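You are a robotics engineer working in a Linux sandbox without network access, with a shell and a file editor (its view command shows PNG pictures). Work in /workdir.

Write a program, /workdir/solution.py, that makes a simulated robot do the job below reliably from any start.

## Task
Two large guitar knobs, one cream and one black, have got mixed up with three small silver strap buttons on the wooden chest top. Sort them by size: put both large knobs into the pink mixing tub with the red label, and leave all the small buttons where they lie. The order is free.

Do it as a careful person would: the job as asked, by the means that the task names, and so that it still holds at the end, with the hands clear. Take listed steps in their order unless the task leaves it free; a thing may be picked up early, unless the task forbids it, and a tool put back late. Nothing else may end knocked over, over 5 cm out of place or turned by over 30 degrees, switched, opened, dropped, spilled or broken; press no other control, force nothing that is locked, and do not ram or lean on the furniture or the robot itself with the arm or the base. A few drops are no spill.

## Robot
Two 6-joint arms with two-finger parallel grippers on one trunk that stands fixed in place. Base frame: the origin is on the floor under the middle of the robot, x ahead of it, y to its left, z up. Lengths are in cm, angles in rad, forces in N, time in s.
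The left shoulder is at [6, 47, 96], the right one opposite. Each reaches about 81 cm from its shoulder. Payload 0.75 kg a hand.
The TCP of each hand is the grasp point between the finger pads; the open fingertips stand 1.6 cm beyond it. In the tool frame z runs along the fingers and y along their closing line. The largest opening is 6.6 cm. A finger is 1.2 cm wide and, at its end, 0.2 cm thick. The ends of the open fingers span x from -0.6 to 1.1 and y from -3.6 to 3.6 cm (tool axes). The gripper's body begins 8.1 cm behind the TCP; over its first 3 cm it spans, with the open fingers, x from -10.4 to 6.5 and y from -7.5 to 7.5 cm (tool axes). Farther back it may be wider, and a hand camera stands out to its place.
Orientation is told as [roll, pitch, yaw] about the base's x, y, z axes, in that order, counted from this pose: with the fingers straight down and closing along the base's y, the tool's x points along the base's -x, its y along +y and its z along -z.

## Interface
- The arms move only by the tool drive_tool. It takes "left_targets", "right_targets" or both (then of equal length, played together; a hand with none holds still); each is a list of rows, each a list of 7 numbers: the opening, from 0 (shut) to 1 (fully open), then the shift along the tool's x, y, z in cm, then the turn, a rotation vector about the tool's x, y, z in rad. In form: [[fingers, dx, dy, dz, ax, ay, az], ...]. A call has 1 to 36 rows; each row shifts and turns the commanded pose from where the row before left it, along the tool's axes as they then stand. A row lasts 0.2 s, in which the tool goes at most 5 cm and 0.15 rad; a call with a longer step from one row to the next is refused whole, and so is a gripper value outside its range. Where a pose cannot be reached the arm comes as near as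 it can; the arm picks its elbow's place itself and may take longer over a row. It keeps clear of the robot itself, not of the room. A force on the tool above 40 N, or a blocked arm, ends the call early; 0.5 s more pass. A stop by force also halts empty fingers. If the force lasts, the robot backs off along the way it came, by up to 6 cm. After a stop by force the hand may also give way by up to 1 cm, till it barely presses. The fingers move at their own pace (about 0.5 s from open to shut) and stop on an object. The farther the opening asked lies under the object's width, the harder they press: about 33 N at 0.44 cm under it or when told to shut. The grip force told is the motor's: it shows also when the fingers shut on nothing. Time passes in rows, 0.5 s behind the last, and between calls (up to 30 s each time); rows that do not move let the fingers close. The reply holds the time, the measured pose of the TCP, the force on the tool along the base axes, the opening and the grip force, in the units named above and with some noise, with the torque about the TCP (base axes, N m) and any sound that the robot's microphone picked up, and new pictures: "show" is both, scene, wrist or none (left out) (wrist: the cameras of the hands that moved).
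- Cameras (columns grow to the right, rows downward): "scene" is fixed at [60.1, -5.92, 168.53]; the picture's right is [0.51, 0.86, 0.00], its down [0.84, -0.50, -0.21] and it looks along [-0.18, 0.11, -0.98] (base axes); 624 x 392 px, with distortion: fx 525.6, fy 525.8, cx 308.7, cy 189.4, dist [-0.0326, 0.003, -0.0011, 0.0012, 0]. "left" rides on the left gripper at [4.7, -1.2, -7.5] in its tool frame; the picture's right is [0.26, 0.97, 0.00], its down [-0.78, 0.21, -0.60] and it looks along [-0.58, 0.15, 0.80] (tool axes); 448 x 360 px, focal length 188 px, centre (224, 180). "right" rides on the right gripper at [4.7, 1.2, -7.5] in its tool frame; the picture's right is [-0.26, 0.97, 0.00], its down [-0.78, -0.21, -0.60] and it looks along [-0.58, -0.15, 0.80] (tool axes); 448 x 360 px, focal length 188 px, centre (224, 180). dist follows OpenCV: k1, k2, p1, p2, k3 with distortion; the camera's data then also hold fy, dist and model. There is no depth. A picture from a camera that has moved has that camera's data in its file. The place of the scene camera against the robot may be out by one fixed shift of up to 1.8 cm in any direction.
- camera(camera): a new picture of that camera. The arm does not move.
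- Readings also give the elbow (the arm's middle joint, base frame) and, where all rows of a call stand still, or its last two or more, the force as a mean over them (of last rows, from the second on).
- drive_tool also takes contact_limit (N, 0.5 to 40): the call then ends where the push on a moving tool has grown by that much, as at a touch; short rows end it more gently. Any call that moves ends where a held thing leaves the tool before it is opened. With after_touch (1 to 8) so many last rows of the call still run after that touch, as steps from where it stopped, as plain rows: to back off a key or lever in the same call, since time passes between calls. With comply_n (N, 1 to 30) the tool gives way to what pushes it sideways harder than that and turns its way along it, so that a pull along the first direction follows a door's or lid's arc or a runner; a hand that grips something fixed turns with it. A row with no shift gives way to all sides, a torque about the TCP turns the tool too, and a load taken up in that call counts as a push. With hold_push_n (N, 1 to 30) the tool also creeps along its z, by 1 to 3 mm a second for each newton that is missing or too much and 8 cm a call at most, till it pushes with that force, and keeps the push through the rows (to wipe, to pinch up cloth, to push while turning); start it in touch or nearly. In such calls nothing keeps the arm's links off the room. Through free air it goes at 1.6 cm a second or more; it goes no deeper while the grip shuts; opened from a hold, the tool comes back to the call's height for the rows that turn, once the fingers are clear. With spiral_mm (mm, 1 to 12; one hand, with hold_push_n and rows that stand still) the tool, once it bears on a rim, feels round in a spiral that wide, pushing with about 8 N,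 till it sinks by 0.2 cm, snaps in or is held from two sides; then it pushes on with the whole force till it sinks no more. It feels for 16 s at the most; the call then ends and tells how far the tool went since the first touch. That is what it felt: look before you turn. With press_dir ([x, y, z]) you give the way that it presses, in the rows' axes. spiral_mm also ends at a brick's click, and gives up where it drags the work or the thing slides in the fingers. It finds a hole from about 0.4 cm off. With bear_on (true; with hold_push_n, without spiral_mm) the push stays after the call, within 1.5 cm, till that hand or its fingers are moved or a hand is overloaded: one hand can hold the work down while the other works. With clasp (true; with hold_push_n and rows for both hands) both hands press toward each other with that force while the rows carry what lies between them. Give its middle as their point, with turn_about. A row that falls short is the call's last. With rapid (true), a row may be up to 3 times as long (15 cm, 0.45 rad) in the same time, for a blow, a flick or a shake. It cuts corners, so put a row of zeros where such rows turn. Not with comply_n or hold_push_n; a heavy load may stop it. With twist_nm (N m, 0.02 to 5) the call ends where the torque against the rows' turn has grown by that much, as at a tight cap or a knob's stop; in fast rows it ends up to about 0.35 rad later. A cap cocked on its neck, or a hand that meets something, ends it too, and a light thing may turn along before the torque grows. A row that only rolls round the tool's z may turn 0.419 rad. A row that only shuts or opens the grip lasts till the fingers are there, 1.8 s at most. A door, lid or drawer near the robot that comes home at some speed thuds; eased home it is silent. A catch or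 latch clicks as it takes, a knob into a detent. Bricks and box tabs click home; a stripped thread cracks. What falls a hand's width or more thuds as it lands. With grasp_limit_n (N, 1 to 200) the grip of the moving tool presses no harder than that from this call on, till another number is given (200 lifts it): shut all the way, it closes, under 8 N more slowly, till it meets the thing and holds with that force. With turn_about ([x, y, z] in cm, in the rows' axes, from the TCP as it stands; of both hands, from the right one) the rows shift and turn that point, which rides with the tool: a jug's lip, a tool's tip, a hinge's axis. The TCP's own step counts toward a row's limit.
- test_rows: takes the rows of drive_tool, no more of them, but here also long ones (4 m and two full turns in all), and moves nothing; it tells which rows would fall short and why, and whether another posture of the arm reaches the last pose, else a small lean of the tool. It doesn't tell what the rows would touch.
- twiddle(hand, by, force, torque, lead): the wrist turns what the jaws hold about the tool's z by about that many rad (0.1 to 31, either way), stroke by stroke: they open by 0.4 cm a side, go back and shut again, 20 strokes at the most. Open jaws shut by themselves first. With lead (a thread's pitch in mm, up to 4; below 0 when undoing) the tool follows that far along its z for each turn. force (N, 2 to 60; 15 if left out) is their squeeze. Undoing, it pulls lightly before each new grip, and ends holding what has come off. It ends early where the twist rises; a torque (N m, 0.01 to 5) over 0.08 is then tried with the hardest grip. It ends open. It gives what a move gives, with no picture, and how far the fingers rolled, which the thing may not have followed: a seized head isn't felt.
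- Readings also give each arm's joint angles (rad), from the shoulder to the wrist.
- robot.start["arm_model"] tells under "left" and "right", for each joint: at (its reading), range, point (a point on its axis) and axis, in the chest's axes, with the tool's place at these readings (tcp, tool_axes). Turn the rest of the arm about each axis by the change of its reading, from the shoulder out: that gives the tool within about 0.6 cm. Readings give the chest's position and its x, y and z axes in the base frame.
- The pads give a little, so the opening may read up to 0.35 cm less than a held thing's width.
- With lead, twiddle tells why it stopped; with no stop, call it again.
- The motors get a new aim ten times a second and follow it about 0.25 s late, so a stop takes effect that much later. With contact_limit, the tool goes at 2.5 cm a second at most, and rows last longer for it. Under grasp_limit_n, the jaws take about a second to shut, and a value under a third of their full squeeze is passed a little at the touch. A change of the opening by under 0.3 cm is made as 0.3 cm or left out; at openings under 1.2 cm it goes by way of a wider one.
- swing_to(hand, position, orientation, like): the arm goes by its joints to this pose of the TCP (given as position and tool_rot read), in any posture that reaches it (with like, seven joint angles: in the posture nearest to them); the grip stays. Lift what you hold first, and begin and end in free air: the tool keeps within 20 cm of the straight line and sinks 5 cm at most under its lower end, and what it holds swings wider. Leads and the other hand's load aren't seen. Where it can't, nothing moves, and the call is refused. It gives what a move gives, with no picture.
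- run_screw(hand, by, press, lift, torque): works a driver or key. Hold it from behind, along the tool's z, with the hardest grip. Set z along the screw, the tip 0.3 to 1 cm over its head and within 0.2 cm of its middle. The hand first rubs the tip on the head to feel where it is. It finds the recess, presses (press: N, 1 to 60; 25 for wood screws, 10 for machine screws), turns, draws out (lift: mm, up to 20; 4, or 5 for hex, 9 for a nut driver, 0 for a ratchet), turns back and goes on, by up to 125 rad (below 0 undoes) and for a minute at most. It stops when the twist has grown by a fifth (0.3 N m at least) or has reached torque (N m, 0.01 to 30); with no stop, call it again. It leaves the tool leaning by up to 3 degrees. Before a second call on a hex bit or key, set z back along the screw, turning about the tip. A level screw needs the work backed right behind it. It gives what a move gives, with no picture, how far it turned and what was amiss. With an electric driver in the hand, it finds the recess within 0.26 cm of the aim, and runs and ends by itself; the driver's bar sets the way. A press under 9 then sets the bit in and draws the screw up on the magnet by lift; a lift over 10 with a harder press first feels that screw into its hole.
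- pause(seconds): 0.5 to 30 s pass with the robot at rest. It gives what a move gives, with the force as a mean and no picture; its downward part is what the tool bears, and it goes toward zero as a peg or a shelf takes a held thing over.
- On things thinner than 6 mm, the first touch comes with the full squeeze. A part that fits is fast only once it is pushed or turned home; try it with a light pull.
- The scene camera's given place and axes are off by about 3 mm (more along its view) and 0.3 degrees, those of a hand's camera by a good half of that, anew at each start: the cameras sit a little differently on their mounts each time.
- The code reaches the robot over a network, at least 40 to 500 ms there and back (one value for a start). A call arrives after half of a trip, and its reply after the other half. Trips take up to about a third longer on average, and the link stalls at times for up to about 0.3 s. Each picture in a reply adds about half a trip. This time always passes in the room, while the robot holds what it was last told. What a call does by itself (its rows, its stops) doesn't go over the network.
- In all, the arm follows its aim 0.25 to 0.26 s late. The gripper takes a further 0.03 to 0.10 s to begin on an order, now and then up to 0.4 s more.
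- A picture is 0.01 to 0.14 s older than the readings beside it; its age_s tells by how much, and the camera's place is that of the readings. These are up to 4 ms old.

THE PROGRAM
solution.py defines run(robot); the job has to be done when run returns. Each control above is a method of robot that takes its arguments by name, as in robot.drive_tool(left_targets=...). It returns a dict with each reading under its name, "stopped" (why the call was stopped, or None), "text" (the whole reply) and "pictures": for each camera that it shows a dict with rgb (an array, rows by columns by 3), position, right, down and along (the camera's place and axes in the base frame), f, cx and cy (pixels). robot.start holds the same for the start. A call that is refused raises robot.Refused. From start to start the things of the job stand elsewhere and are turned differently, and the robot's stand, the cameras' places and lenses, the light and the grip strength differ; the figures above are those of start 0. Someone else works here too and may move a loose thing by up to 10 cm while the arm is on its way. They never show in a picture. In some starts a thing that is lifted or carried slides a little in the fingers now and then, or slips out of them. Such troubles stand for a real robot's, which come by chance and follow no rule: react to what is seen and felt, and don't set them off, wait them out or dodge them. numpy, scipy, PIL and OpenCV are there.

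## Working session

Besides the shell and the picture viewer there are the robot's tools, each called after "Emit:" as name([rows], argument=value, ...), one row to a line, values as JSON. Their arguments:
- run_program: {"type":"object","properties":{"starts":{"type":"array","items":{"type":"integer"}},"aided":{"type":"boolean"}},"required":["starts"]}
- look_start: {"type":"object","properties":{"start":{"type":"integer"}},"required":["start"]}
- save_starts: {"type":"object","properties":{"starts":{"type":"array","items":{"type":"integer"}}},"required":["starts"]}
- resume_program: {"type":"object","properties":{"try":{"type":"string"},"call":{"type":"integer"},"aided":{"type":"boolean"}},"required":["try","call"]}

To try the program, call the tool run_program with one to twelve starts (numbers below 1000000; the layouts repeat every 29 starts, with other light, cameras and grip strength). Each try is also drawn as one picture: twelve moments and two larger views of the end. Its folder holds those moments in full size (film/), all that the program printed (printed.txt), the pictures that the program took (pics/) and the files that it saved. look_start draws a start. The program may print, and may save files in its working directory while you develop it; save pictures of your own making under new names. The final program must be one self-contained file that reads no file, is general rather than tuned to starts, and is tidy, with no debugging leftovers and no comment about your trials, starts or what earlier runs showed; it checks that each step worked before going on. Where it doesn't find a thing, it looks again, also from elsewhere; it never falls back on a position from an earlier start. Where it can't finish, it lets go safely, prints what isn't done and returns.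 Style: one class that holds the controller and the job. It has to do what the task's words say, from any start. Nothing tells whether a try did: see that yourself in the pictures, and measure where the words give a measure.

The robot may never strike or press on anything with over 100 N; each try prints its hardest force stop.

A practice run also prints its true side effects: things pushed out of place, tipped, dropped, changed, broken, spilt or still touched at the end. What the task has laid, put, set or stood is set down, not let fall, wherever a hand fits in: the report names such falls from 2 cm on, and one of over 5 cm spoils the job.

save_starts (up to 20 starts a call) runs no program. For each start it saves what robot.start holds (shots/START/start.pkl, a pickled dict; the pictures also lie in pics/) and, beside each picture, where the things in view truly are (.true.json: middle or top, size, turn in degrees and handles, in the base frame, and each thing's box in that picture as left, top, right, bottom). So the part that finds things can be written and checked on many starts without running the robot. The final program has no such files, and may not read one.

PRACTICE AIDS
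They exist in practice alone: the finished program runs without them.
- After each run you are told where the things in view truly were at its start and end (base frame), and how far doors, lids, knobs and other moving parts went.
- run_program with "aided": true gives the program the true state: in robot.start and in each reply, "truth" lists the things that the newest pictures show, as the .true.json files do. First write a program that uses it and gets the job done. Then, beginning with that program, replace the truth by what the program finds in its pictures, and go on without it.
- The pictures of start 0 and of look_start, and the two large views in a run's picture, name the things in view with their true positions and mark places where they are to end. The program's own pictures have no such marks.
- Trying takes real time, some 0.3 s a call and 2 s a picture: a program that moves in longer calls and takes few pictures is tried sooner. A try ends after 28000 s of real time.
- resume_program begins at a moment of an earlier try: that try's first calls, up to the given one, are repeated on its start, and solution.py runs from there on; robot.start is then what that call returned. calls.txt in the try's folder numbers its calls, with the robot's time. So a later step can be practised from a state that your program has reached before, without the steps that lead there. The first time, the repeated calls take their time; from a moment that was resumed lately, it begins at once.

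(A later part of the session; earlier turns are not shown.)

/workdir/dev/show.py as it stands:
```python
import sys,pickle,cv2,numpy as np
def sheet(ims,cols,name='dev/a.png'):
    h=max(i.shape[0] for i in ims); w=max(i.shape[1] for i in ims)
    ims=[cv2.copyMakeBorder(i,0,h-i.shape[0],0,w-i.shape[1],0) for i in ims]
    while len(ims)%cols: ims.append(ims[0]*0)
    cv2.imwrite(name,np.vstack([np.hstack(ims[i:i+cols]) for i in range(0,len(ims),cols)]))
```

```bash
cd /workdir; sed -n 400,760p dev/prog.py
```

```text
    path = [knots[0]]
    for first, last in zip(knots, knots[1:]):
        count = max(np.linalg.norm((last - first)[:3]) / step, abs(last - first)[3:].sum() / 0.14)
        path += list(np.linspace(first, last, int(count) + 2)[1:])
    path = np.array(path)
    return path[:, :3], axes_from(path[:, 3:])


def outward(hand, place):
    """The level direction from the hand's shoulder to the place."""
    line = (place - SHOULDER[hand]) * [1, 1, 0]
    return line / np.linalg.norm(line, axis=-1, keepdims=True)


def drawn_back(tip, axes, rise):
    """The tip drawn back along the fingers until it is that much higher."""
    return tip + rise * axes[..., 2] / axes[..., 2:, 2]


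def toe(axes):
    """How far the tip should stand beyond a knob, whose skirt belongs at the fingers' lowest corners."""
    return 0.8 * axes[2, 0] * axes[:, 0] * [1, 1, 0]


def finger_sections(opening):
    """The corners of each finger's sections, from the tip: finger, section, corner, xyz."""
    return np.array([[[[x * half, side * (opening / 2 + face), z] for x in (-1, 1) for face in faces]
                      for z, half, *faces in FINGER] for side in (-1, 1)])


def hand_outline(opening):
    """Points on the outer edges of the fingers and on the leading faces of the hand's body."""
    z = np.arange(0.0, -9.0, -0.8)
    half, outer = (np.interp(-z, -FINGER[:, 0], FINGER[:, i]) for i in (1, 3))
    points = [np.c_[x * half, side * (opening / 2 + outer), z] for x in (-1, 1) for side in (-1, 1)]
    for xs, ys, zs in BODY:
        face = np.meshgrid(*(np.linspace(*span, int(np.ptp(span) / 2.5) + 2) for span in (xs, ys)), zs[1])
        points += [np.stack(face, -1).reshape(-1, 3), np.stack(np.meshgrid(xs, ys, zs[0]), -1).reshape(-1, 3)]
    return np.vstack(points)


def obstacles(top, target=None, shift=(0.0, 0.0)):
    """What a hand must miss, leaving out the knob that it is after.

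    shift: how far from the map's places the hand's own camera sees things.
    """
    view, low = top.view, top.low.copy()
    for kind, place in top.knobs.items():
        if kind == target:
            low &= distance_to(view, place) > KNOB_RADIUS + 1.0
        else:
            low |= distance_to(view, place) < KNOB_RADIUS + 0.2
    fields = [(TOP + height, ndimage.distance_transform_edt(~mask) * view.cell) for mask, height in
              ((low, LOW_HEIGHT), (top.pads, PAD_HEIGHT), (top.tall, TALL_HEIGHT)) if mask.any()]
    return SimpleNamespace(view=view, shift=shift, fields=fields, tub=top.tub[:2] + shift)


def clearance(room, tips, axes, opening):
    """For each pose, the least gap between the hand and the things on the top.

    Parts far from the tip count as nearer than they are, since the hand's lean is unsure.
    """
    outline = hand_outline(opening)
    points = np.reshape(tips, (-1, 1, 3)) + outline @ axes.swapaxes(-1, -2)
    xy, z = points[..., :2], points[..., 2]
    gaps = np.hypot(np.linalg.norm(xy - room.tub, axis=-1) - tub_radius(z), np.maximum(z - RIM, 0))
    for height, field in room.fields:
        gaps = np.minimum(gaps, np.hypot(mapped(room.view, field, xy - room.shift), np.maximum(z - height, 0)))
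    gaps = np.where(outline[:, 2] < -8, np.minimum(gaps, z - TOP), gaps)
    return (gaps + 0.06 * outline[:, 2]).min(1)


def attitudes(hand, place, leans, tilts):
    """Ways to hold the hand at a place: their axes, leans and sideways tilts.

    At a lean above zero the hand's camera is on the upper side of the fingers, where it
    looks almost straight down on what they reach for.
    """
    line = outward(hand, place)
    yaws = np.arctan2(line[1], line[0]) + np.radians(np.arange(0, 360, 6))
    yaw, lean, tilt = (a.ravel() for a in np.meshgrid(yaws, leans, tilts))
    return Rotation.from_euler("ZYX", np.c_[yaw, lean, tilt]).as_matrix() @ FINGERS_DOWN, lean, tilt


def strain(hand, tips, axes, roll):
    """How awkward the poses are for the arm, whose wrist stands at that roll; inf if it can't."""
    reach, angles = arm_angles(hand, tips, axes)
    twist, bend, last = angles[:, 2:].T
    upper_arm = 2 * np.arccos(np.minimum(reach / (UPPER_ARM + FOREARM), 1)) - angles[:, 1]
    possible = ((reach <= LONGEST_REACH) & (upper_arm > LOWEST_UPPER_ARM) & (abs(twist) < 1.3)
                & (bend > 0.35) & (bend < 1.75) & (abs(last) < 2.85))
    cost = 0.25 * np.maximum(reach - 55.5, 0) ** 2 + 0.3 * twist ** 2 + 0.05 * abs(last - roll)
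    return np.where(possible, cost, np.inf)


def crowding(gap):
    """What so small a gap to the things on the top costs; inf if the hand would hit them."""
    return np.where(gap > -0.1, 8 * np.maximum(1.3 - gap, 0) ** 2 + 0.1 * np.maximum(3.0 - gap, 0), np.inf)


def cheapest(cost, count):
    """The indices of at most so many of the lowest finite costs."""
    return np.argsort(cost)[:min(count, np.isfinite(cost).sum())]


def plan_landing(room, hand, place, roll, leans=LEANS, tilts=TILTS, tried=()):
    """The best way to bring the open fingers down on the top at that place, else None.

    The hand comes in along its fingers and goes the last bit straight down. Axes like
    those already tried are avoided, so that a new try sees and grips the knob otherwise.
    """
    axes, lean, tilt = attitudes(hand, place, leans, tilts)
    low = np.append(place[:2], TOP + 0.2) + np.zeros((len(axes), 1))
    tips = [low] + [drawn_back(low + 2.0 * UP, axes, rise) for rise in (0.0, 4.0, 8.0, CRUISE - TOP - 2.0)]
    cost = np.maximum(strain(hand, tips[0], axes, roll), strain(hand, tips[-1], axes, roll))
    cost += ((lean - 0.35) / 0.4) ** 2 + (tilt / 0.12) ** 2
    for earlier in tried:
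        cost += 0.6 * np.exp(-((axes - earlier) ** 2).sum((1, 2)) / 0.2)
    best = cheapest(cost, 3000)
    gap = clearance(room, low[best], axes[best], APPROACH_OPENING)
    keep = cheapest(cost[best] + crowding(gap), 150)
    if not len(keep):
        return None
    best = best[keep]
    gap = np.min([clearance(room, tip[best], axes[best], APPROACH_OPENING) for tip in tips[:-1]], axis=0)
    cost = cost[best] + crowding(gap)
    choice = best[cost.argmin()]
    if not np.isfinite(cost.min()):
        return None
    return SimpleNamespace(axes=axes[choice], lean=lean[choice], tilt=tilt[choice], cost=cost.min())


def plan_drop(room, hand, roll):
    """The best way to hold a knob deep inside the tub's mouth, else None.

    The plan's "inside" and "above" lead from the middle of the mouth to the tip.
    """
    mouth = np.append(room.tub, RIM)
    line = outward(hand, mouth)
    axes, lean, tilt = attitudes(hand, mouth, np.radians(np.arange(5, 62, 3)), TILTS[::2])
    plans = []
    for depth in np.arange(0.0, 4.1, 0.5):
        for back in (-1.0, 0.0, 1.5):
            inside = drawn_back(-0.2 * depth * UP - back * line, axes, -0.8 * depth)
            above = (CRUISE - RIM) * UP - (0.7 + max(back, 0.0)) * line
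            cost = np.maximum(*(strain(hand, mouth + offset, axes, roll) for offset in (inside, above)))
            cost += ((lean - 0.3) / 0.6) ** 2 + (tilt / 0.3) ** 2 + 4.0 - depth + 0.2 * abs(back)
            best = cheapest(cost, 40)
            gaps = clearance(room, mouth + inside[best], axes[best], RELEASE_OPENING)
            plans += [SimpleNamespace(axes=axes[i], inside=inside[i], above=above,
                                      cost=cost[i] + 8 * max(1.4 - gap, 0) ** 2)
                      for i, gap in zip(best, gaps) if gap > 0.7]
    return min(plans, key=lambda plan: plan.cost, default=None)


def plan_view(hand, target, roll):
    """A pose above all things in which the hand points at the target, else None."""
    axes, lean, _ = attitudes(hand, target, np.radians(np.arange(16, 45, 4)), [0.0])
    tips = drawn_back(target, axes, TOP + TALL_HEIGHT + 1.0 - target[2])
    best = cheapest(strain(hand, tips, axes, roll) + ((lean - 0.55) / 0.2) ** 2, 1)
    return (tips[best[0]], axes[best[0]]) if len(best) else None


def free_spots(top, kind):
    """Bare places between the arms and far from the edge to set that knob on, the best first."""
    view = top.view
    free = top.bare.copy()
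    for other, place in top.knobs.items():
        free[distance_to(view, place) < KNOB_RADIUS + 1.0] = other == kind
    space, inland = (ndimage.distance_transform_edt(np.pad(mask, 1))[1:-1, 1:-1] * view.cell
                     for mask in (free, top.whole))
    stretch = np.maximum(*(distance_to(view, SHOULDER[hand]) for hand in HANDS))
    cost = (0.08 * np.maximum(stretch - 62, 0) ** 2 + np.maximum(7 - space, 0) ** 2 / 4
            + 0.25 * np.maximum(14 - inland, 0) + 0.4 * np.maximum(15 - distance_to(view, top.tub), 0)
            + 0.05 * distance_to(view, top.knobs[kind]))
    cost[space < 3.5] = np.inf
    spots = []
    while len(spots) < 5 and np.isfinite(cost.min()):
        spots.append(np.append(view.xy[np.unravel_index(cost.argmin(), cost.shape)], TOP))
        cost[distance_to(view, spots[-1]) < 3.5] = np.inf
    return spots


# ---------------------------------------------------------------- the job

class KnobSorter:
    """Drives the two arms through the job. A step that goes wrong raises RuntimeError."""

    def __init__(self, robot):
        self.robot = robot
        self.reading = robot.start
        self.opening = dict.fromkeys(HANDS, FULL_OPENING)
        self.rising = dict.fromkeys(HANDS, False)
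        self.in_mouth = dict.fromkeys(HANDS, False)
        self.mount_errors = {hand: [] for hand in HANDS}   # of the hands' cameras, in tool axes
        self.top = None        # the newest map of the chest top
        self.hidden = {}       # kind: the place of a knob that only a hand's camera has found
        self.sightings = {}    # (hand, kind): a knob's place on the map, and where that hand saw it
        self.tried = {(hand, kind): [] for hand in HANDS for kind in KNOBS}   # the axes of each try
        self.doubted = {kind: [] for kind in KNOBS}     # places at which a hand didn't see the knob
        self.ruled_out = {kind: [] for kind in KNOBS}   # places that aren't worth another try
        self.taken = None      # the kind of the knob last picked up, and the hand's pose at that
        self.released = set()  # the knobs that have been let go of inside the tub
        self.stowed = set()    # the knobs that are known to be in the tub
        self.vain_searches = 0

    # Readings and pictures.

    def pose(self, hand):
        axes = Rotation.from_euler("xyz", self.reading[f"{hand}_tool_rot"]).as_matrix() @ FINGERS_DOWN
        return self.reading[f"{hand}_position"] + TIP_BEYOND_TCP * axes[:, 2], axes

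    def tip(self, hand):
        return self.pose(hand)[0]

    def roll(self, hand):
        return arm_angles(hand, *self.pose(hand))[1][-1]

    def width(self, hand):
        return self.reading[f"{hand}_gripper_width"]

    def holds(self, hand):
        return self.opening[hand] == 0 and 0.9 < self.width(hand) < 3.2

    def check_hold(self, hand):
        if not self.holds(hand):
            raise RuntimeError(f"the knob isn't in the {hand} hand")

    def picture(self, camera):
        return dict(self.robot.camera(camera=camera)["pictures"][camera])

    def look(self, hand, margin=3):
        """A picture from the hand at rest, with the camera's place corrected and the fingers masked."""
        self.reading = self.robot.pause(seconds=0.5)
        picture, (tip, axes) = self.picture(hand), self.pose(hand)
        fingers = tip + finger_sections(self.width(hand)) @ axes.T
        if self.width(hand) > APPROACH_OPENING - 0.5 and tip[2] > TOP + 2.0:
            error = mount_error(picture, fingers)
            if error is not None:
                self.mount_errors[hand].append(error @ axes)
        if self.mount_errors[hand]:
            picture["position"] = picture["position"] + axes @ np.median(self.mount_errors[hand], axis=0)
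        picture["free"] = past_fingers(picture, fingers, margin)
        if self.holds(hand):
            knob = tip - 0.6 * axes[:, 2] - 0.3 * axes[:, 0]
            radius = picture["f"] * (KNOB_RADIUS + 0.3) / np.linalg.norm(knob - picture["position"])
            cv2.circle(picture["free"], project(picture, knob).astype(int).tolist(), int(radius), 0, -1)
        return picture

    # Moves.

    def drive(self, hand, steps, **options):
        """Play rows of shifts and turns with the hand's present opening."""
        grip = self.opening[hand] / FULL_OPENING
        options.setdefault("grasp_limit_n", GRIP_FORCE)
        rows = [[float(value) for value in (grip, *step)] for step in steps]
        for first in range(0, len(rows), 36):
            self.reading = self.robot.drive_tool(**{f"{hand}_targets": rows[first:first + 36]}, **options)
            if self.reading["stopped"]:
                raise RuntimeError(self.reading["stopped"])

    def follow(self, hand, poses, step=3.0):
        """Go through the poses on straight lines, reckoned from where the hand has really got to."""
        tips, axes = path_through(hand, [self.pose(hand), *poses], step)
        if abs(tips[-1, 2] - tips[0, 2]) > 1.0:
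            self.rising[hand] = tips[-1, 2] > tips[0, 2]
        shifts = np.einsum("nji,nj->ni", axes[:-1], np.diff(tips - TIP_BEYOND_TCP * axes[:, :, 2], axis=0))
        turns = Rotation.from_matrix(axes[:-1].swapaxes(1, 2) @ axes[1:]).as_rotvec()
        self.drive(hand, np.c_[shifts, turns])

    def move(self, hand, tip, axes=None, step=3.0):
        self.follow(hand, [(tip, self.pose(hand)[1] if axes is None else axes)], step)

    def reach(self, hand, tip, axes=None, within=0.6, step=3.0):
        """Move again and again until the soft joints have brought the tip to the place."""
        for _ in range(4):
            miss = tip - self.tip(hand)
            self.move(hand, tip - miss[2] * UP * (0 < miss[2] < 0.8), axes, step=step)
            miss = tip - self.tip(hand)
            if np.linalg.norm(miss[:2]) < within and abs(miss[2]) < 0.5 + within:
                return
        if np.linalg.norm(miss) > within + 1.5:
            raise RuntimeError(f"the {hand} hand doesn't get to {tip.round(1)}")

    def lift(self, hand, height, step=3.0):
        """Draw the hand back along its fingers until the tip is at about that height or more."""
        for _ in range(4):
            tip, axes = self.pose(hand)
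            if tip[2] > height - 0.8:
                return
            lag = 0.3 if self.rising[hand] else LIFT_LAG
            self.move(hand, drawn_back(tip, axes, height - tip[2]) + lag * UP, step=step)

    def rise(self, hand):
        """Bring the hand to the cruising height; out of the tub's mouth it goes straight up."""
        tip = self.tip(hand)
        if self.in_mouth[hand]:
            self.move(hand, np.append(tip[:2], max(tip[2], RIM + 1.0 + LIFT_LAG)), step=2.0)
            self.in_mouth[hand] = False
        self.lift(hand, CRUISE)

    def bear_down(self, hand, rows, **options):
        """For so many rows, let the hand sink straight down until it bears lightly on something."""
        down = self.pose(hand)[1].T @ -UP
        self.rising[hand] = False
        self.drive(hand, np.zeros((rows, 6)), hold_push_n=TOUCH_FORCE, press_dir=down.tolist(), **options)

    def touch_down(self, hand):
        """Lower the hand until it rests on the top."""
        self.bear_down(hand, 12)
        for _ in range(4):
            height = self.tip(hand)[2]
            self.bear_down(hand, 5)
            if abs(self.tip(hand)[2] - height) < 0.1 and height < TOP + 1.4:
                return
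        raise RuntimeError(f"the {hand} hand doesn't come to rest on the top")

    def open_fingers(self, hand, opening):
        self.opening[hand] = opening
        self.drive(hand, np.zeros((2, 6)))
        if self.width(hand) < opening - 0.5:
            raise RuntimeError(f"the {hand} hand doesn't open")

    def leave_top(self, hand):
        """Ease the push on the top, open the fingers and draw them back."""
        self.move(hand, self.tip(hand) + 0.8 * UP)
        self.open_fingers(hand, APPROACH_OPENING)
        self.lift(hand, self.tip(hand)[2] + 2.4, step=1.5)

    def park(self, hand):
        """Take the hand out of the scene camera's way."""
        tip = np.array([37.0, 0.9 * SHOULDER[hand][1], 103.0])
        if np.linalg.norm(self.tip(hand) - tip) < 5.0:
            return
        self.rise(hand)
        line = outward(hand, tip)
        leaning = Rotation.from_euler("ZY", [np.arctan2(line[1], line[0]), -0.5]).as_matrix() @ FINGERS_DOWN
        angles = arm_angles(hand, tip, leaning)[1]
        angles[-1] = np.clip(self.roll(hand), -2.7, 2.7)
        self.reach(hand, tip, axes_from(angles), within=3.0, step=4.0)

    # Picking up and setting down.

    def expected(self, hand, kind):
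        """Where that hand will find the knob: where it saw it before, unless the map has changed."""
        on_map = self.top.knobs[kind]
        before, seen = self.sightings.get((hand, kind), (on_map, on_map))
        return seen if apart(before, on_map) < 0.7 else on_map

    def sight_knob(self, hand, kind, place, within, needed=True):
        """The knob's place by the hand's camera; it has to be about where it was taken to be."""
        seen, aside = find_knob_near(self.look(hand), kind, place)
        if seen is None and not needed:
            return place
        on_map = self.top.knobs[kind]
        if seen is None:
            self.sightings.pop((hand, kind), None)
            self.hidden.pop(kind, None)
            self.doubted[kind].append(on_map)
            if sum(apart(on_map, other) < 1.0 for other in self.doubted[kind]) >= 3:
                self.ruled_out[kind].append(on_map)
```

```bash
cd /workdir; sed -n 760,1100p dev/prog.py
```

```text
                self.ruled_out[kind].append(on_map)
            raise RuntimeError(f"the {hand} hand doesn't see the {kind} knob")
        self.sightings[hand, kind] = on_map, np.append(seen[:2], TOP + KNOB_MIDDLE)
        if aside > within:
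            raise RuntimeError(f"the {kind} knob isn't where it was")
        return seen

    def check_tub(self):
        """Make sure that the tub hasn't been moved into the hand's way."""
        tub = tub_in_scene(self.picture("scene"))
        if tub is not None and apart(tub, self.top.tub) > 1.5:
            raise RuntimeError("the tub isn't where it was")

    def approach(self, hand, kind, axes):
        """Come down to just above the knob in stages, with a new look at each; gives its place."""
        place = self.expected(hand, kind)
        self.opening[hand] = APPROACH_OPENING
        self.reach(hand, drawn_back(place + 2.0 * UP, axes, CRUISE - TOP - 1.5), axes, within=1.0)
        place = self.sight_knob(hand, kind, place, 3.0, needed=False)
        self.check_tub()
        self.reach(hand, drawn_back(place + 2.0 * UP, axes, 5.0), axes)
        place = self.sight_knob(hand, kind, place, 2.5)
        self.check_tub()
        if arm_angles(hand, place, self.pose(hand)[1])[0] > LONGEST_REACH + 0.5:
            raise RuntimeError(f"the {kind} knob lies farther off than the map shows")
        self.reach(hand, drawn_back(place + 2.0 * UP, axes, 0.7), within=0.5, step=1.5)
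        return self.sight_knob(hand, kind, place, 1.5)

    def pick(self, hand, kind, axes):
        """Set the fingertips on the top on both sides of the knob, and take it by its skirt."""
        place = self.approach(hand, kind, axes)
        aim = place + 0.5 * toe(axes)
        for tries_left in (3, 2, 1, 0):
            self.reach(hand, np.append(aim[:2], min(self.tip(hand)[2], TOP + 2.5)), within=0.25)
            start = self.tip(hand)
            self.touch_down(hand)
            tip, axes = self.pose(hand)
            # Now that the fingers rest on the top, the knob's height in the picture is known.
            table = tip[2] - FINGER[0, 1] * abs(axes[2, 0]) - APPROACH_OPENING / 2 * abs(axes[2, 1])
            place = self.sight_knob(hand, kind, np.append(place[:2], table + KNOB_MIDDLE), 2.0)
            miss = (place - tip) * [1, 1, 0] + toe(axes)
            along, across = abs(miss @ axes[:, :2])
            if along < (0.22 if tries_left > 1 else 0.4) and across < 0.7:
                self.taken = SimpleNamespace(kind=kind, tip=tip, axes=axes)
                self.opening[hand] = 0.0
                self.bear_down(hand, 8, grasp_limit_n=CLOSING_FORCE)
                if self.holds(hand) and (self.width(hand) > SKIRT_WIDTH or tries_left < 2):
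                    self.hidden.pop(kind, None)
                    self.lift(hand, TOP + 3.5, step=1.5)
                    return self.check_hold(hand)
            self.leave_top(hand)
            if np.linalg.norm(self.sight_knob(hand, kind, place, 3.0) - place) > 0.6:
                aim = place = self.sightings[hand, kind][1]
            else:
                aim = start + miss
        raise RuntimeError(f"the {hand} hand doesn't get its fingers round the {kind} knob")

    def carry(self, hand, poses):
        """Take the knob through the poses, by way of a greater height if something is in the way."""
        tips, axes = path_through(hand, [self.pose(hand), *poses], 1.5)
        gaps = clearance(obstacles(self.top, self.taken.kind), tips[1:], axes[1:], RELEASE_OPENING)
        if self.in_mouth[hand] or gaps.min() < 1.5:
            self.rise(hand)
            poses = [(drawn_back(tip, axes, max(CRUISE - tip[2], 0.0)), axes) for tip, axes in poses]
        self.follow(hand, poses, step=2.5)
        self.check_hold(hand)

    def set_down(self, hand):
        """Stand the held knob on a bare place that both hands reach, or else where it was."""
        _, lean, tilt = Rotation.from_matrix(self.taken.axes @ FINGERS_DOWN).as_euler("ZYX")
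        room, other = obstacles(self.top, self.taken.kind), HANDS[hand == "left"]
        options = [(np.inf, np.append(self.taken.tip[:2], TOP), self.taken.axes)]
        for rank, spot in enumerate(free_spots(self.top, self.taken.kind)):
            plan = plan_landing(room, hand, spot, self.roll(hand), lean + np.radians([-3, 0, 3]), [tilt])
            retake = plan and plan_landing(room, other, spot, self.roll(other))
            if plan:
                options.append((plan.cost + 0.3 * rank + (retake.cost if retake else 50.0), spot, plan.axes))
            if retake and retake.cost < 0.5:
                break
        _, spot, axes = min(options, key=lambda option: option[0])
        self.carry(hand, [(drawn_back(spot + 2.5 * UP, axes, 2.0), axes)])
        self.reach(hand, spot + 2.5 * UP, within=1.0, step=2.0)
        self.touch_down(hand)
        self.leave_top(hand)

    # The tub.

    def sight_tub(self, hand, mouth):
        return find_tub(top_view(self.look(hand), mouth, 18.0, 0.15, mouth[2]))

    def regain_tub(self, hand, mouth):
        """Look for a tub that is gone from under the hand, drawing the hand back if need be."""
        for _ in range(2):
            seen = tub_in_scene(self.picture("scene"))
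            if seen is not None:
                return seen
            self.reach(hand, self.tip(hand) - 8.0 * outward(hand, mouth), within=1.5)
            seen = self.sight_tub(hand, mouth)
            if seen is not None:
                return seen
        raise RuntimeError("the tub isn't to be seen")

    def enter_tub(self, hand, plan, mouth):
        """Go down into the mouth for as long as each look finds the tub where the last one did.

        Gives whether the hand is inside, and where the tub was last seen, if it was.
        """
        stops = [np.append(plan.inside[:2], 1.5), plan.inside, None]
        for stop, within in zip(stops, (3.0, 1.2, 0.9)):
            seen = self.sight_tub(hand, mouth)
            self.check_hold(hand)
            if seen is None or apart(seen, mouth) > within:
                return False, seen
            mouth = seen
            if stop is not None:
                self.in_mouth[hand] = True
                self.reach(hand, mouth + stop, within=0.35, step=1.5)
        return True, mouth

    def put_in_tub(self, hand, plan):
        """Lower the knob into the tub's mouth as far as the fingers go, and let go of it there."""
        mouth = self.top.tub
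        # Over the near side of the rim: a knob that slips out there can be picked up again.
        side = (self.tip(hand) - mouth) * [1, 1, 0] / apart(self.tip(hand), mouth) - outward(hand, mouth)
        before = mouth + plan.above + 10.0 * side / max(np.linalg.norm(side), 0.1)
        self.carry(hand, [(before, plan.axes), (mouth + plan.above + 0.5 * UP, plan.axes)])
        for _ in range(4):
            inside, seen = self.enter_tub(hand, plan, mouth)
            if inside:
                self.open_fingers(hand, max(self.width(hand) + 0.7, RELEASE_OPENING))
                self.released.add(self.taken.kind)
                self.rise(hand)
                self.stowed |= self.inspect_tub(hand, plan, seen, {self.taken.kind})
                return
            self.rise(hand)
            mouth = self.regain_tub(hand, mouth) if seen is None else seen
            self.top.tub = np.append(mouth[:2], RIM)
            plan = plan_drop(obstacles(self.top, self.taken.kind), hand, self.roll(hand))
            if plan is None:
                raise RuntimeError(f"the tub is out of the {hand} hand's reach")
            self.reach(hand, self.top.tub + plan.above + 0.5 * UP, plan.axes, within=1.0)
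        raise RuntimeError("the tub doesn't stay in its place")

    def inspect_tub(self, hand, plan, mouth, kinds):
        """Which of those knobs show in the tub; a second look is from higher up, with less shade."""
        self.opening[hand] = FULL_OPENING
        inside = set()
        for height in (1.0, 7.0):
            self.reach(hand, mouth + plan.above + height * UP, plan.axes, within=1.5)
            picture = self.look(hand)
            seen = find_tub(top_view(picture, mouth, 18.0, 0.15, mouth[2]))
            if seen is not None:
                inside |= knobs_in_tub(picture, seen) & kinds
            if inside == kinds:
                break
        return inside

    # Looking for things.

    def views(self, around, offsets):
        """Pictures from each hand of the places that lie so far from the given one."""
        for hand in HANDS:
            self.opening[hand] = FULL_OPENING
            for offset in offsets:
                target = np.append(np.add(around[:2], offset), TOP)
                pose = plan_view(hand, target, self.roll(hand))
                if pose is not None:
                    self.reach(hand, *pose, within=2.0, step=4.0)
                    yield target, self.look(hand, margin=10)
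            self.park(hand)

    def search_tub(self):
        for target, picture in self.views(TOP_MIDDLE, NEAR_VIEWS + WIDE_VIEWS):
            mouth = find_tub(top_view(picture, target, 30.0, 0.2, RIM))
            if mouth is not None:
                return np.append(mouth[:2], RIM)
        raise RuntimeError("the tub isn't to be seen")

    def search_top(self, kinds, offsets):
        """Look over the top with the hands; True if one of those knobs turns up there."""
        top = self.top
        open_top = top.whole & ~grown(top.view, top.tall | top.pads, 1.0)
        for target, picture in self.views(top.tub, offsets):
            # The tub tells how the hand's picture lies against the map.
            tub = find_tub(top_view(picture, top.tub, 12.0, 0.15, RIM))
            shift = np.zeros(3) if tub is None else (top.tub - tub) * [1, 1, 0]
            view = top_view(dict(picture, position=picture["position"] + shift),
                            target, 20.0, 0.15, TOP + KNOB_MIDDLE)
            where = mapped(top.view, open_top, view.xy) & (distance_to(view, top.tub) > TUB_FOOT)
            for kind in sorted(kinds):
                place = find_knob(view, kind, where & away_from(view, self.ruled_out[kind]))
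                if place is not None:
                    stretch = max((TUB_FOOT + KNOB_RADIUS) / apart(place, top.tub) - 1, 0.0)
                    self.hidden[kind] = place + stretch * (place - top.tub) * [1, 1, 0]
                    return True
        return False

    def search_knobs(self, kinds):
        """Look for knobs that the map doesn't show: behind the tub, inside it and farther off."""
        if self.search_top(kinds, NEAR_VIEWS):
            return
        inside = self.released | knobs_in_tub(self.picture("scene"), self.top.tub)
        drops = self.drops()
        if drops and kinds - inside:
            hand = min(drops, key=lambda hand: drops[hand].cost)
            inside |= self.inspect_tub(hand, drops[hand], self.top.tub, kinds - inside)
            self.park(hand)
        self.stowed |= inside & kinds
        if kinds - inside and not self.search_top(kinds - inside, WIDE_VIEWS):
            self.vain_searches += 1
            raise RuntimeError(f"no camera sees the {' or the '.join(sorted(kinds - inside))} knob")

    # The whole job.

    def survey(self):
        """Map the top with both hands out of the way."""
        for hand in HANDS:
            self.park(hand)
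        picture = self.picture("scene")
        self.top = map_top(picture, self.ruled_out)
        if self.top.tub is None:
            self.top.tub = self.search_tub()
            for hand in HANDS:
                self.park(hand)
        else:
            self.stowed |= self.released & knobs_in_tub(picture, self.top.tub)
        self.top.knobs = {kind: place for kind, place in {**self.hidden, **self.top.knobs}.items()
                          if kind not in self.stowed}

    def drops(self):
        """The hands that reach into the tub, with their plans for it."""
        plans = {hand: plan_drop(obstacles(self.top), hand, self.roll(hand)) for hand in HANDS}
        return {hand: plan for hand, plan in plans.items() if plan is not None}

    def move_knob(self):
        """Take the easiest knob to the tub, or to where the other hand can take it on."""
        drops, options = self.drops(), []
        if not drops:
            raise RuntimeError("neither hand reaches into the tub")
        for kind, on_map in self.top.knobs.items():
            for hand in HANDS:
                place, tried = self.expected(hand, kind), self.tried[hand, kind]
                room = obstacles(self.top, kind, (place - on_map)[:2])
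                plan = plan_landing(room, hand, place, self.roll(hand), tried=tried)
                for filler, drop in drops.items() if plan else ():
                    cost = plan.cost + drop.cost + 2.5 * (filler != hand) + 0.3 * len(tried)
                    options.append((cost, hand, kind, plan, filler))
        if not options:
            for kind, on_map in self.top.knobs.items():
                self.ruled_out[kind].append(on_map)
            self.hidden.clear()
            raise RuntimeError(f"neither hand reaches the {' or the '.join(self.top.knobs)} knob")
        _, hand, kind, plan, filler = min(options, key=lambda option: option[0])
        self.tried[hand, kind].append(plan.axes)
        self.pick(hand, kind, plan.axes)
        self.released.discard(kind)
        if filler == hand:
            self.put_in_tub(hand, plan_drop(obstacles(self.top, kind), hand, self.roll(hand)) or drops[hand])
        else:
            self.set_down(hand)

    def let_go(self):
        """Set down whatever is still held, and stop squeezing with fingers that hold nothing."""
        if 0 in self.opening.values():
            self.reading = self.robot.pause(seconds=0.5)
        for hand in HANDS:
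            if self.holds(hand):
                self.set_down(hand)
            elif self.opening[hand] == 0:
                self.opening[hand] = min(max(self.width(hand), RELEASE_OPENING), FULL_OPENING)

    def attempt(self, step):
        """Run a step; if it goes wrong, say why. Gives whether it went well."""
        try:
            step()
        except (RuntimeError, self.robot.Refused) as trouble:
            print(f"Setback: {trouble}")
            return False
        return True

    def next_step(self):
        self.let_go()
        self.survey()
        if self.top.knobs:
            self.move_knob()
        elif len(self.stowed) < len(KNOBS):
            self.search_knobs(set(KNOBS) - self.stowed)

    def withdraw(self):
        self.let_go()
        for hand in HANDS:
            self.park(hand)

    def sort(self):
        for _ in range(ROUNDS):
            self.attempt(self.next_step)
            if len(self.stowed) == len(KNOBS) or self.vain_searches == SEARCHES:
                break
        for _ in range(3):
            if self.attempt(self.withdraw):
                break
        for kind in KNOBS:
            print(f"The {kind} knob is in the tub." if kind in self.stowed else
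                  f"Not done: the {kind} knob isn't known to be in the tub.")


def run(robot):
    KnobSorter(robot).sort()
```

```bash
cd /workdir; ls runs | tail -12; for s in 116 117 118 119 120 121 122 123 124 125; do echo == $s; cat runs/016_start$s/printed.txt | cut -c1-200; done; cat dev/lg.py; cat dev/pics.py; cat dev/mk.sh; cat dev/tail.py
```

```text
015_start28
015_start8
016_start116
016_start117
016_start118
016_start119
016_start120
016_start121
016_start122
016_start123
016_start124
016_start125
== 116
Setback: stopped in row 12 (right hand): the held thing left the tool; the commanded pose is now the measured one
Setback: stopped in row 7 (left hand): the held thing left the tool; the commanded pose is now the measured one
Setback: the right hand doesn't see the black knob
The cream knob is in the tub.
The black knob is in the tub.
== 117
Setback: stopped in row 5 (right hand): the held thing left the tool; the commanded pose is now the measured one
The cream knob is in the tub.
The black knob is in the tub.
== 118
Setback: stopped in row 5 (right hand): the held thing left the tool; the commanded pose is now the measured one
The cream knob is in the tub.
The black knob is in the tub.
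== 119
Setback: the right hand doesn't see the cream knob
Setback: stopped in row 5 (left hand): the held thing left the tool; the commanded pose is now the measured one
The cream knob is in the tub.
The black knob is in the tub.
== 120
Setback: the tub isn't where it was
The cream knob is in the tub.
The black knob is in the tub.
== 121
Setback: the tub isn't where it was
The cream knob is in the tub.
The black knob is in the tub.
== 122
Setback: stopped in row 5 (left hand): the held thing left the tool; the commanded pose is now the measured one
Setback: stopped in row 7 (left hand): the held thing left the tool; the commanded pose is now the measured one
The cream knob is in the tub.
The black knob is in the tub.
== 123
Setback: the left hand doesn't see the cream knob
Setback: the left hand doesn't see the cream knob
Setback: the left hand doesn't see the cream knob
Setback: the left hand doesn't see the cream knob
The cream knob is in the tub.
The black knob is in the tub.
== 124
Setback: stopped in row 8 (right hand): the held thing left the tool; the commanded pose is now the measured one
Setback: stopped in row 16 (right hand): the held thing left the tool; the commanded pose is now the measured one
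Setback: stopped in row 5 (right hand): the held thing left the tool; the commanded pose is now the measured one
The cream knob is in the tub.
The black knob is in the tub.
== 125
Setback: the left hand doesn't see the black knob
Setback: the tub isn't where it was
The cream knob is in the tub.
The black knob is in the tub.
import sys,pickle,glob,numpy as np
sys.path.insert(0,'/workdir/dev')
exec(open('/workdir/dev/prog.py').read())
np.set_printoptions(suppress=True,linewidth=200)
def load(name): return pickle.load(open(sorted(glob.glob(f'/workdir/runs/*{name}/log.pkl'))[-1],'rb'))
def pose(r,h):
    a=Rotation.from_euler('xyz',r[h+'_tool_rot']).as_matrix()@FINGERS_DOWN
    return r[h+'_position']+1.6*a[:,2],a
if __name__=='__main__':
    L=load(sys.argv[1]); a,b=(int(sys.argv[2]),int(sys.argv[3])) if len(sys.argv)>2 else (0,9999)
    h='left'
    for i,(who,n,k,r) in enumerate(L):
        if n=='drive_tool': h='left' if 'left_targets' in k else 'right'
        if not a<=i<=b: continue
        who=who.replace('sort/','').replace('/drive','').replace('/move','')
        if n=='camera':
            tr=' '.join(f"{t['name'][:5]}{np.round(t['centre'],2)}" for t in r.get('truth',[]) if 'mixing' in t['name'] or t['name'] in('cream volume knob','black volume knob'))
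            print(i,who,k['camera'],tr); continue
        if n=='start': continue
        t,ax=pose(r,h); D,ang=arm_angles(h,t,ax)
        rows=np.array(k.get(h+'_targets',[[0]*7]))
        ex=[l for l in r['text'].split('\n') if not l.startswith(('left_','right_','chest','t:')) and 'joints allow' not in l]
        print(i,f"{r['t']:.1f}",who,h[0],len(rows),'cmd',(ax@rows[:,1:4].sum(0)).round(1),'tip',t.round(2),f'D{D:.1f}',ang[2:].round(2),'F',np.round(r[h+'_wrist_force']).astype(int),'w',r[h+'_gripper_width'],r[h+'_gripper_force'],*([r['stopped']] if r['stopped'] else ex))
import sys;sys.path.insert(0,'/workdir/dev')
from lg import *
from show import sheet
L=load(sys.argv[1]); ids=[int(a) for a in sys.argv[2:]]
ims=[]
for i,(who,n,k,r) in enumerate(L):
    if n=='camera' and (i in ids or (not ids and k['camera']!='scene')):
        im=r['pictures'][k['camera']]['rgb'][...,::-1].copy()
        if k['camera']!='scene' and not ids: im=im[30:280,80:380].copy()
        cv2.putText(im,str(i),(5,20),0,.6,(0,255,0),2); ims.append(im)
sheet(ims,6 if not ids else 3,'/workdir/dev/a.png')
cat /workdir/dev/prog.py /workdir/dev/tail.py > /workdir/solution.py; python3 -c "import ast;ast.parse(open('/workdir/solution.py').read())"


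# ---- development wrapper
import pickle as _pk, sys as _sys, traceback as _tb
class _Proxy:
    def __init__(s, r):
        s._r = r; s.start = r.start; s.Refused = r.Refused; s.log = [('start', 'start', {}, dict(r.start))]
    def __getattr__(s, n):
        f = getattr(s._r, n)
        def g(**k):
            fr = _sys._getframe(1); names = []
            while fr and fr.f_code.co_name != 'run':
                names.append(fr.f_code.co_name); fr = fr.f_back
            r = f(**k)
            s.log.append(('/'.join(names[::-1]), n, k, dict(r)))
            return r
        return g
_run = run
def run(robot):
    p = _Proxy(robot)
    try:
        _run(p)
    except Exception:
        _tb.print_exc(file=_sys.stdout)
    _pk.dump(p.log, open('log.pkl', 'wb'))
```

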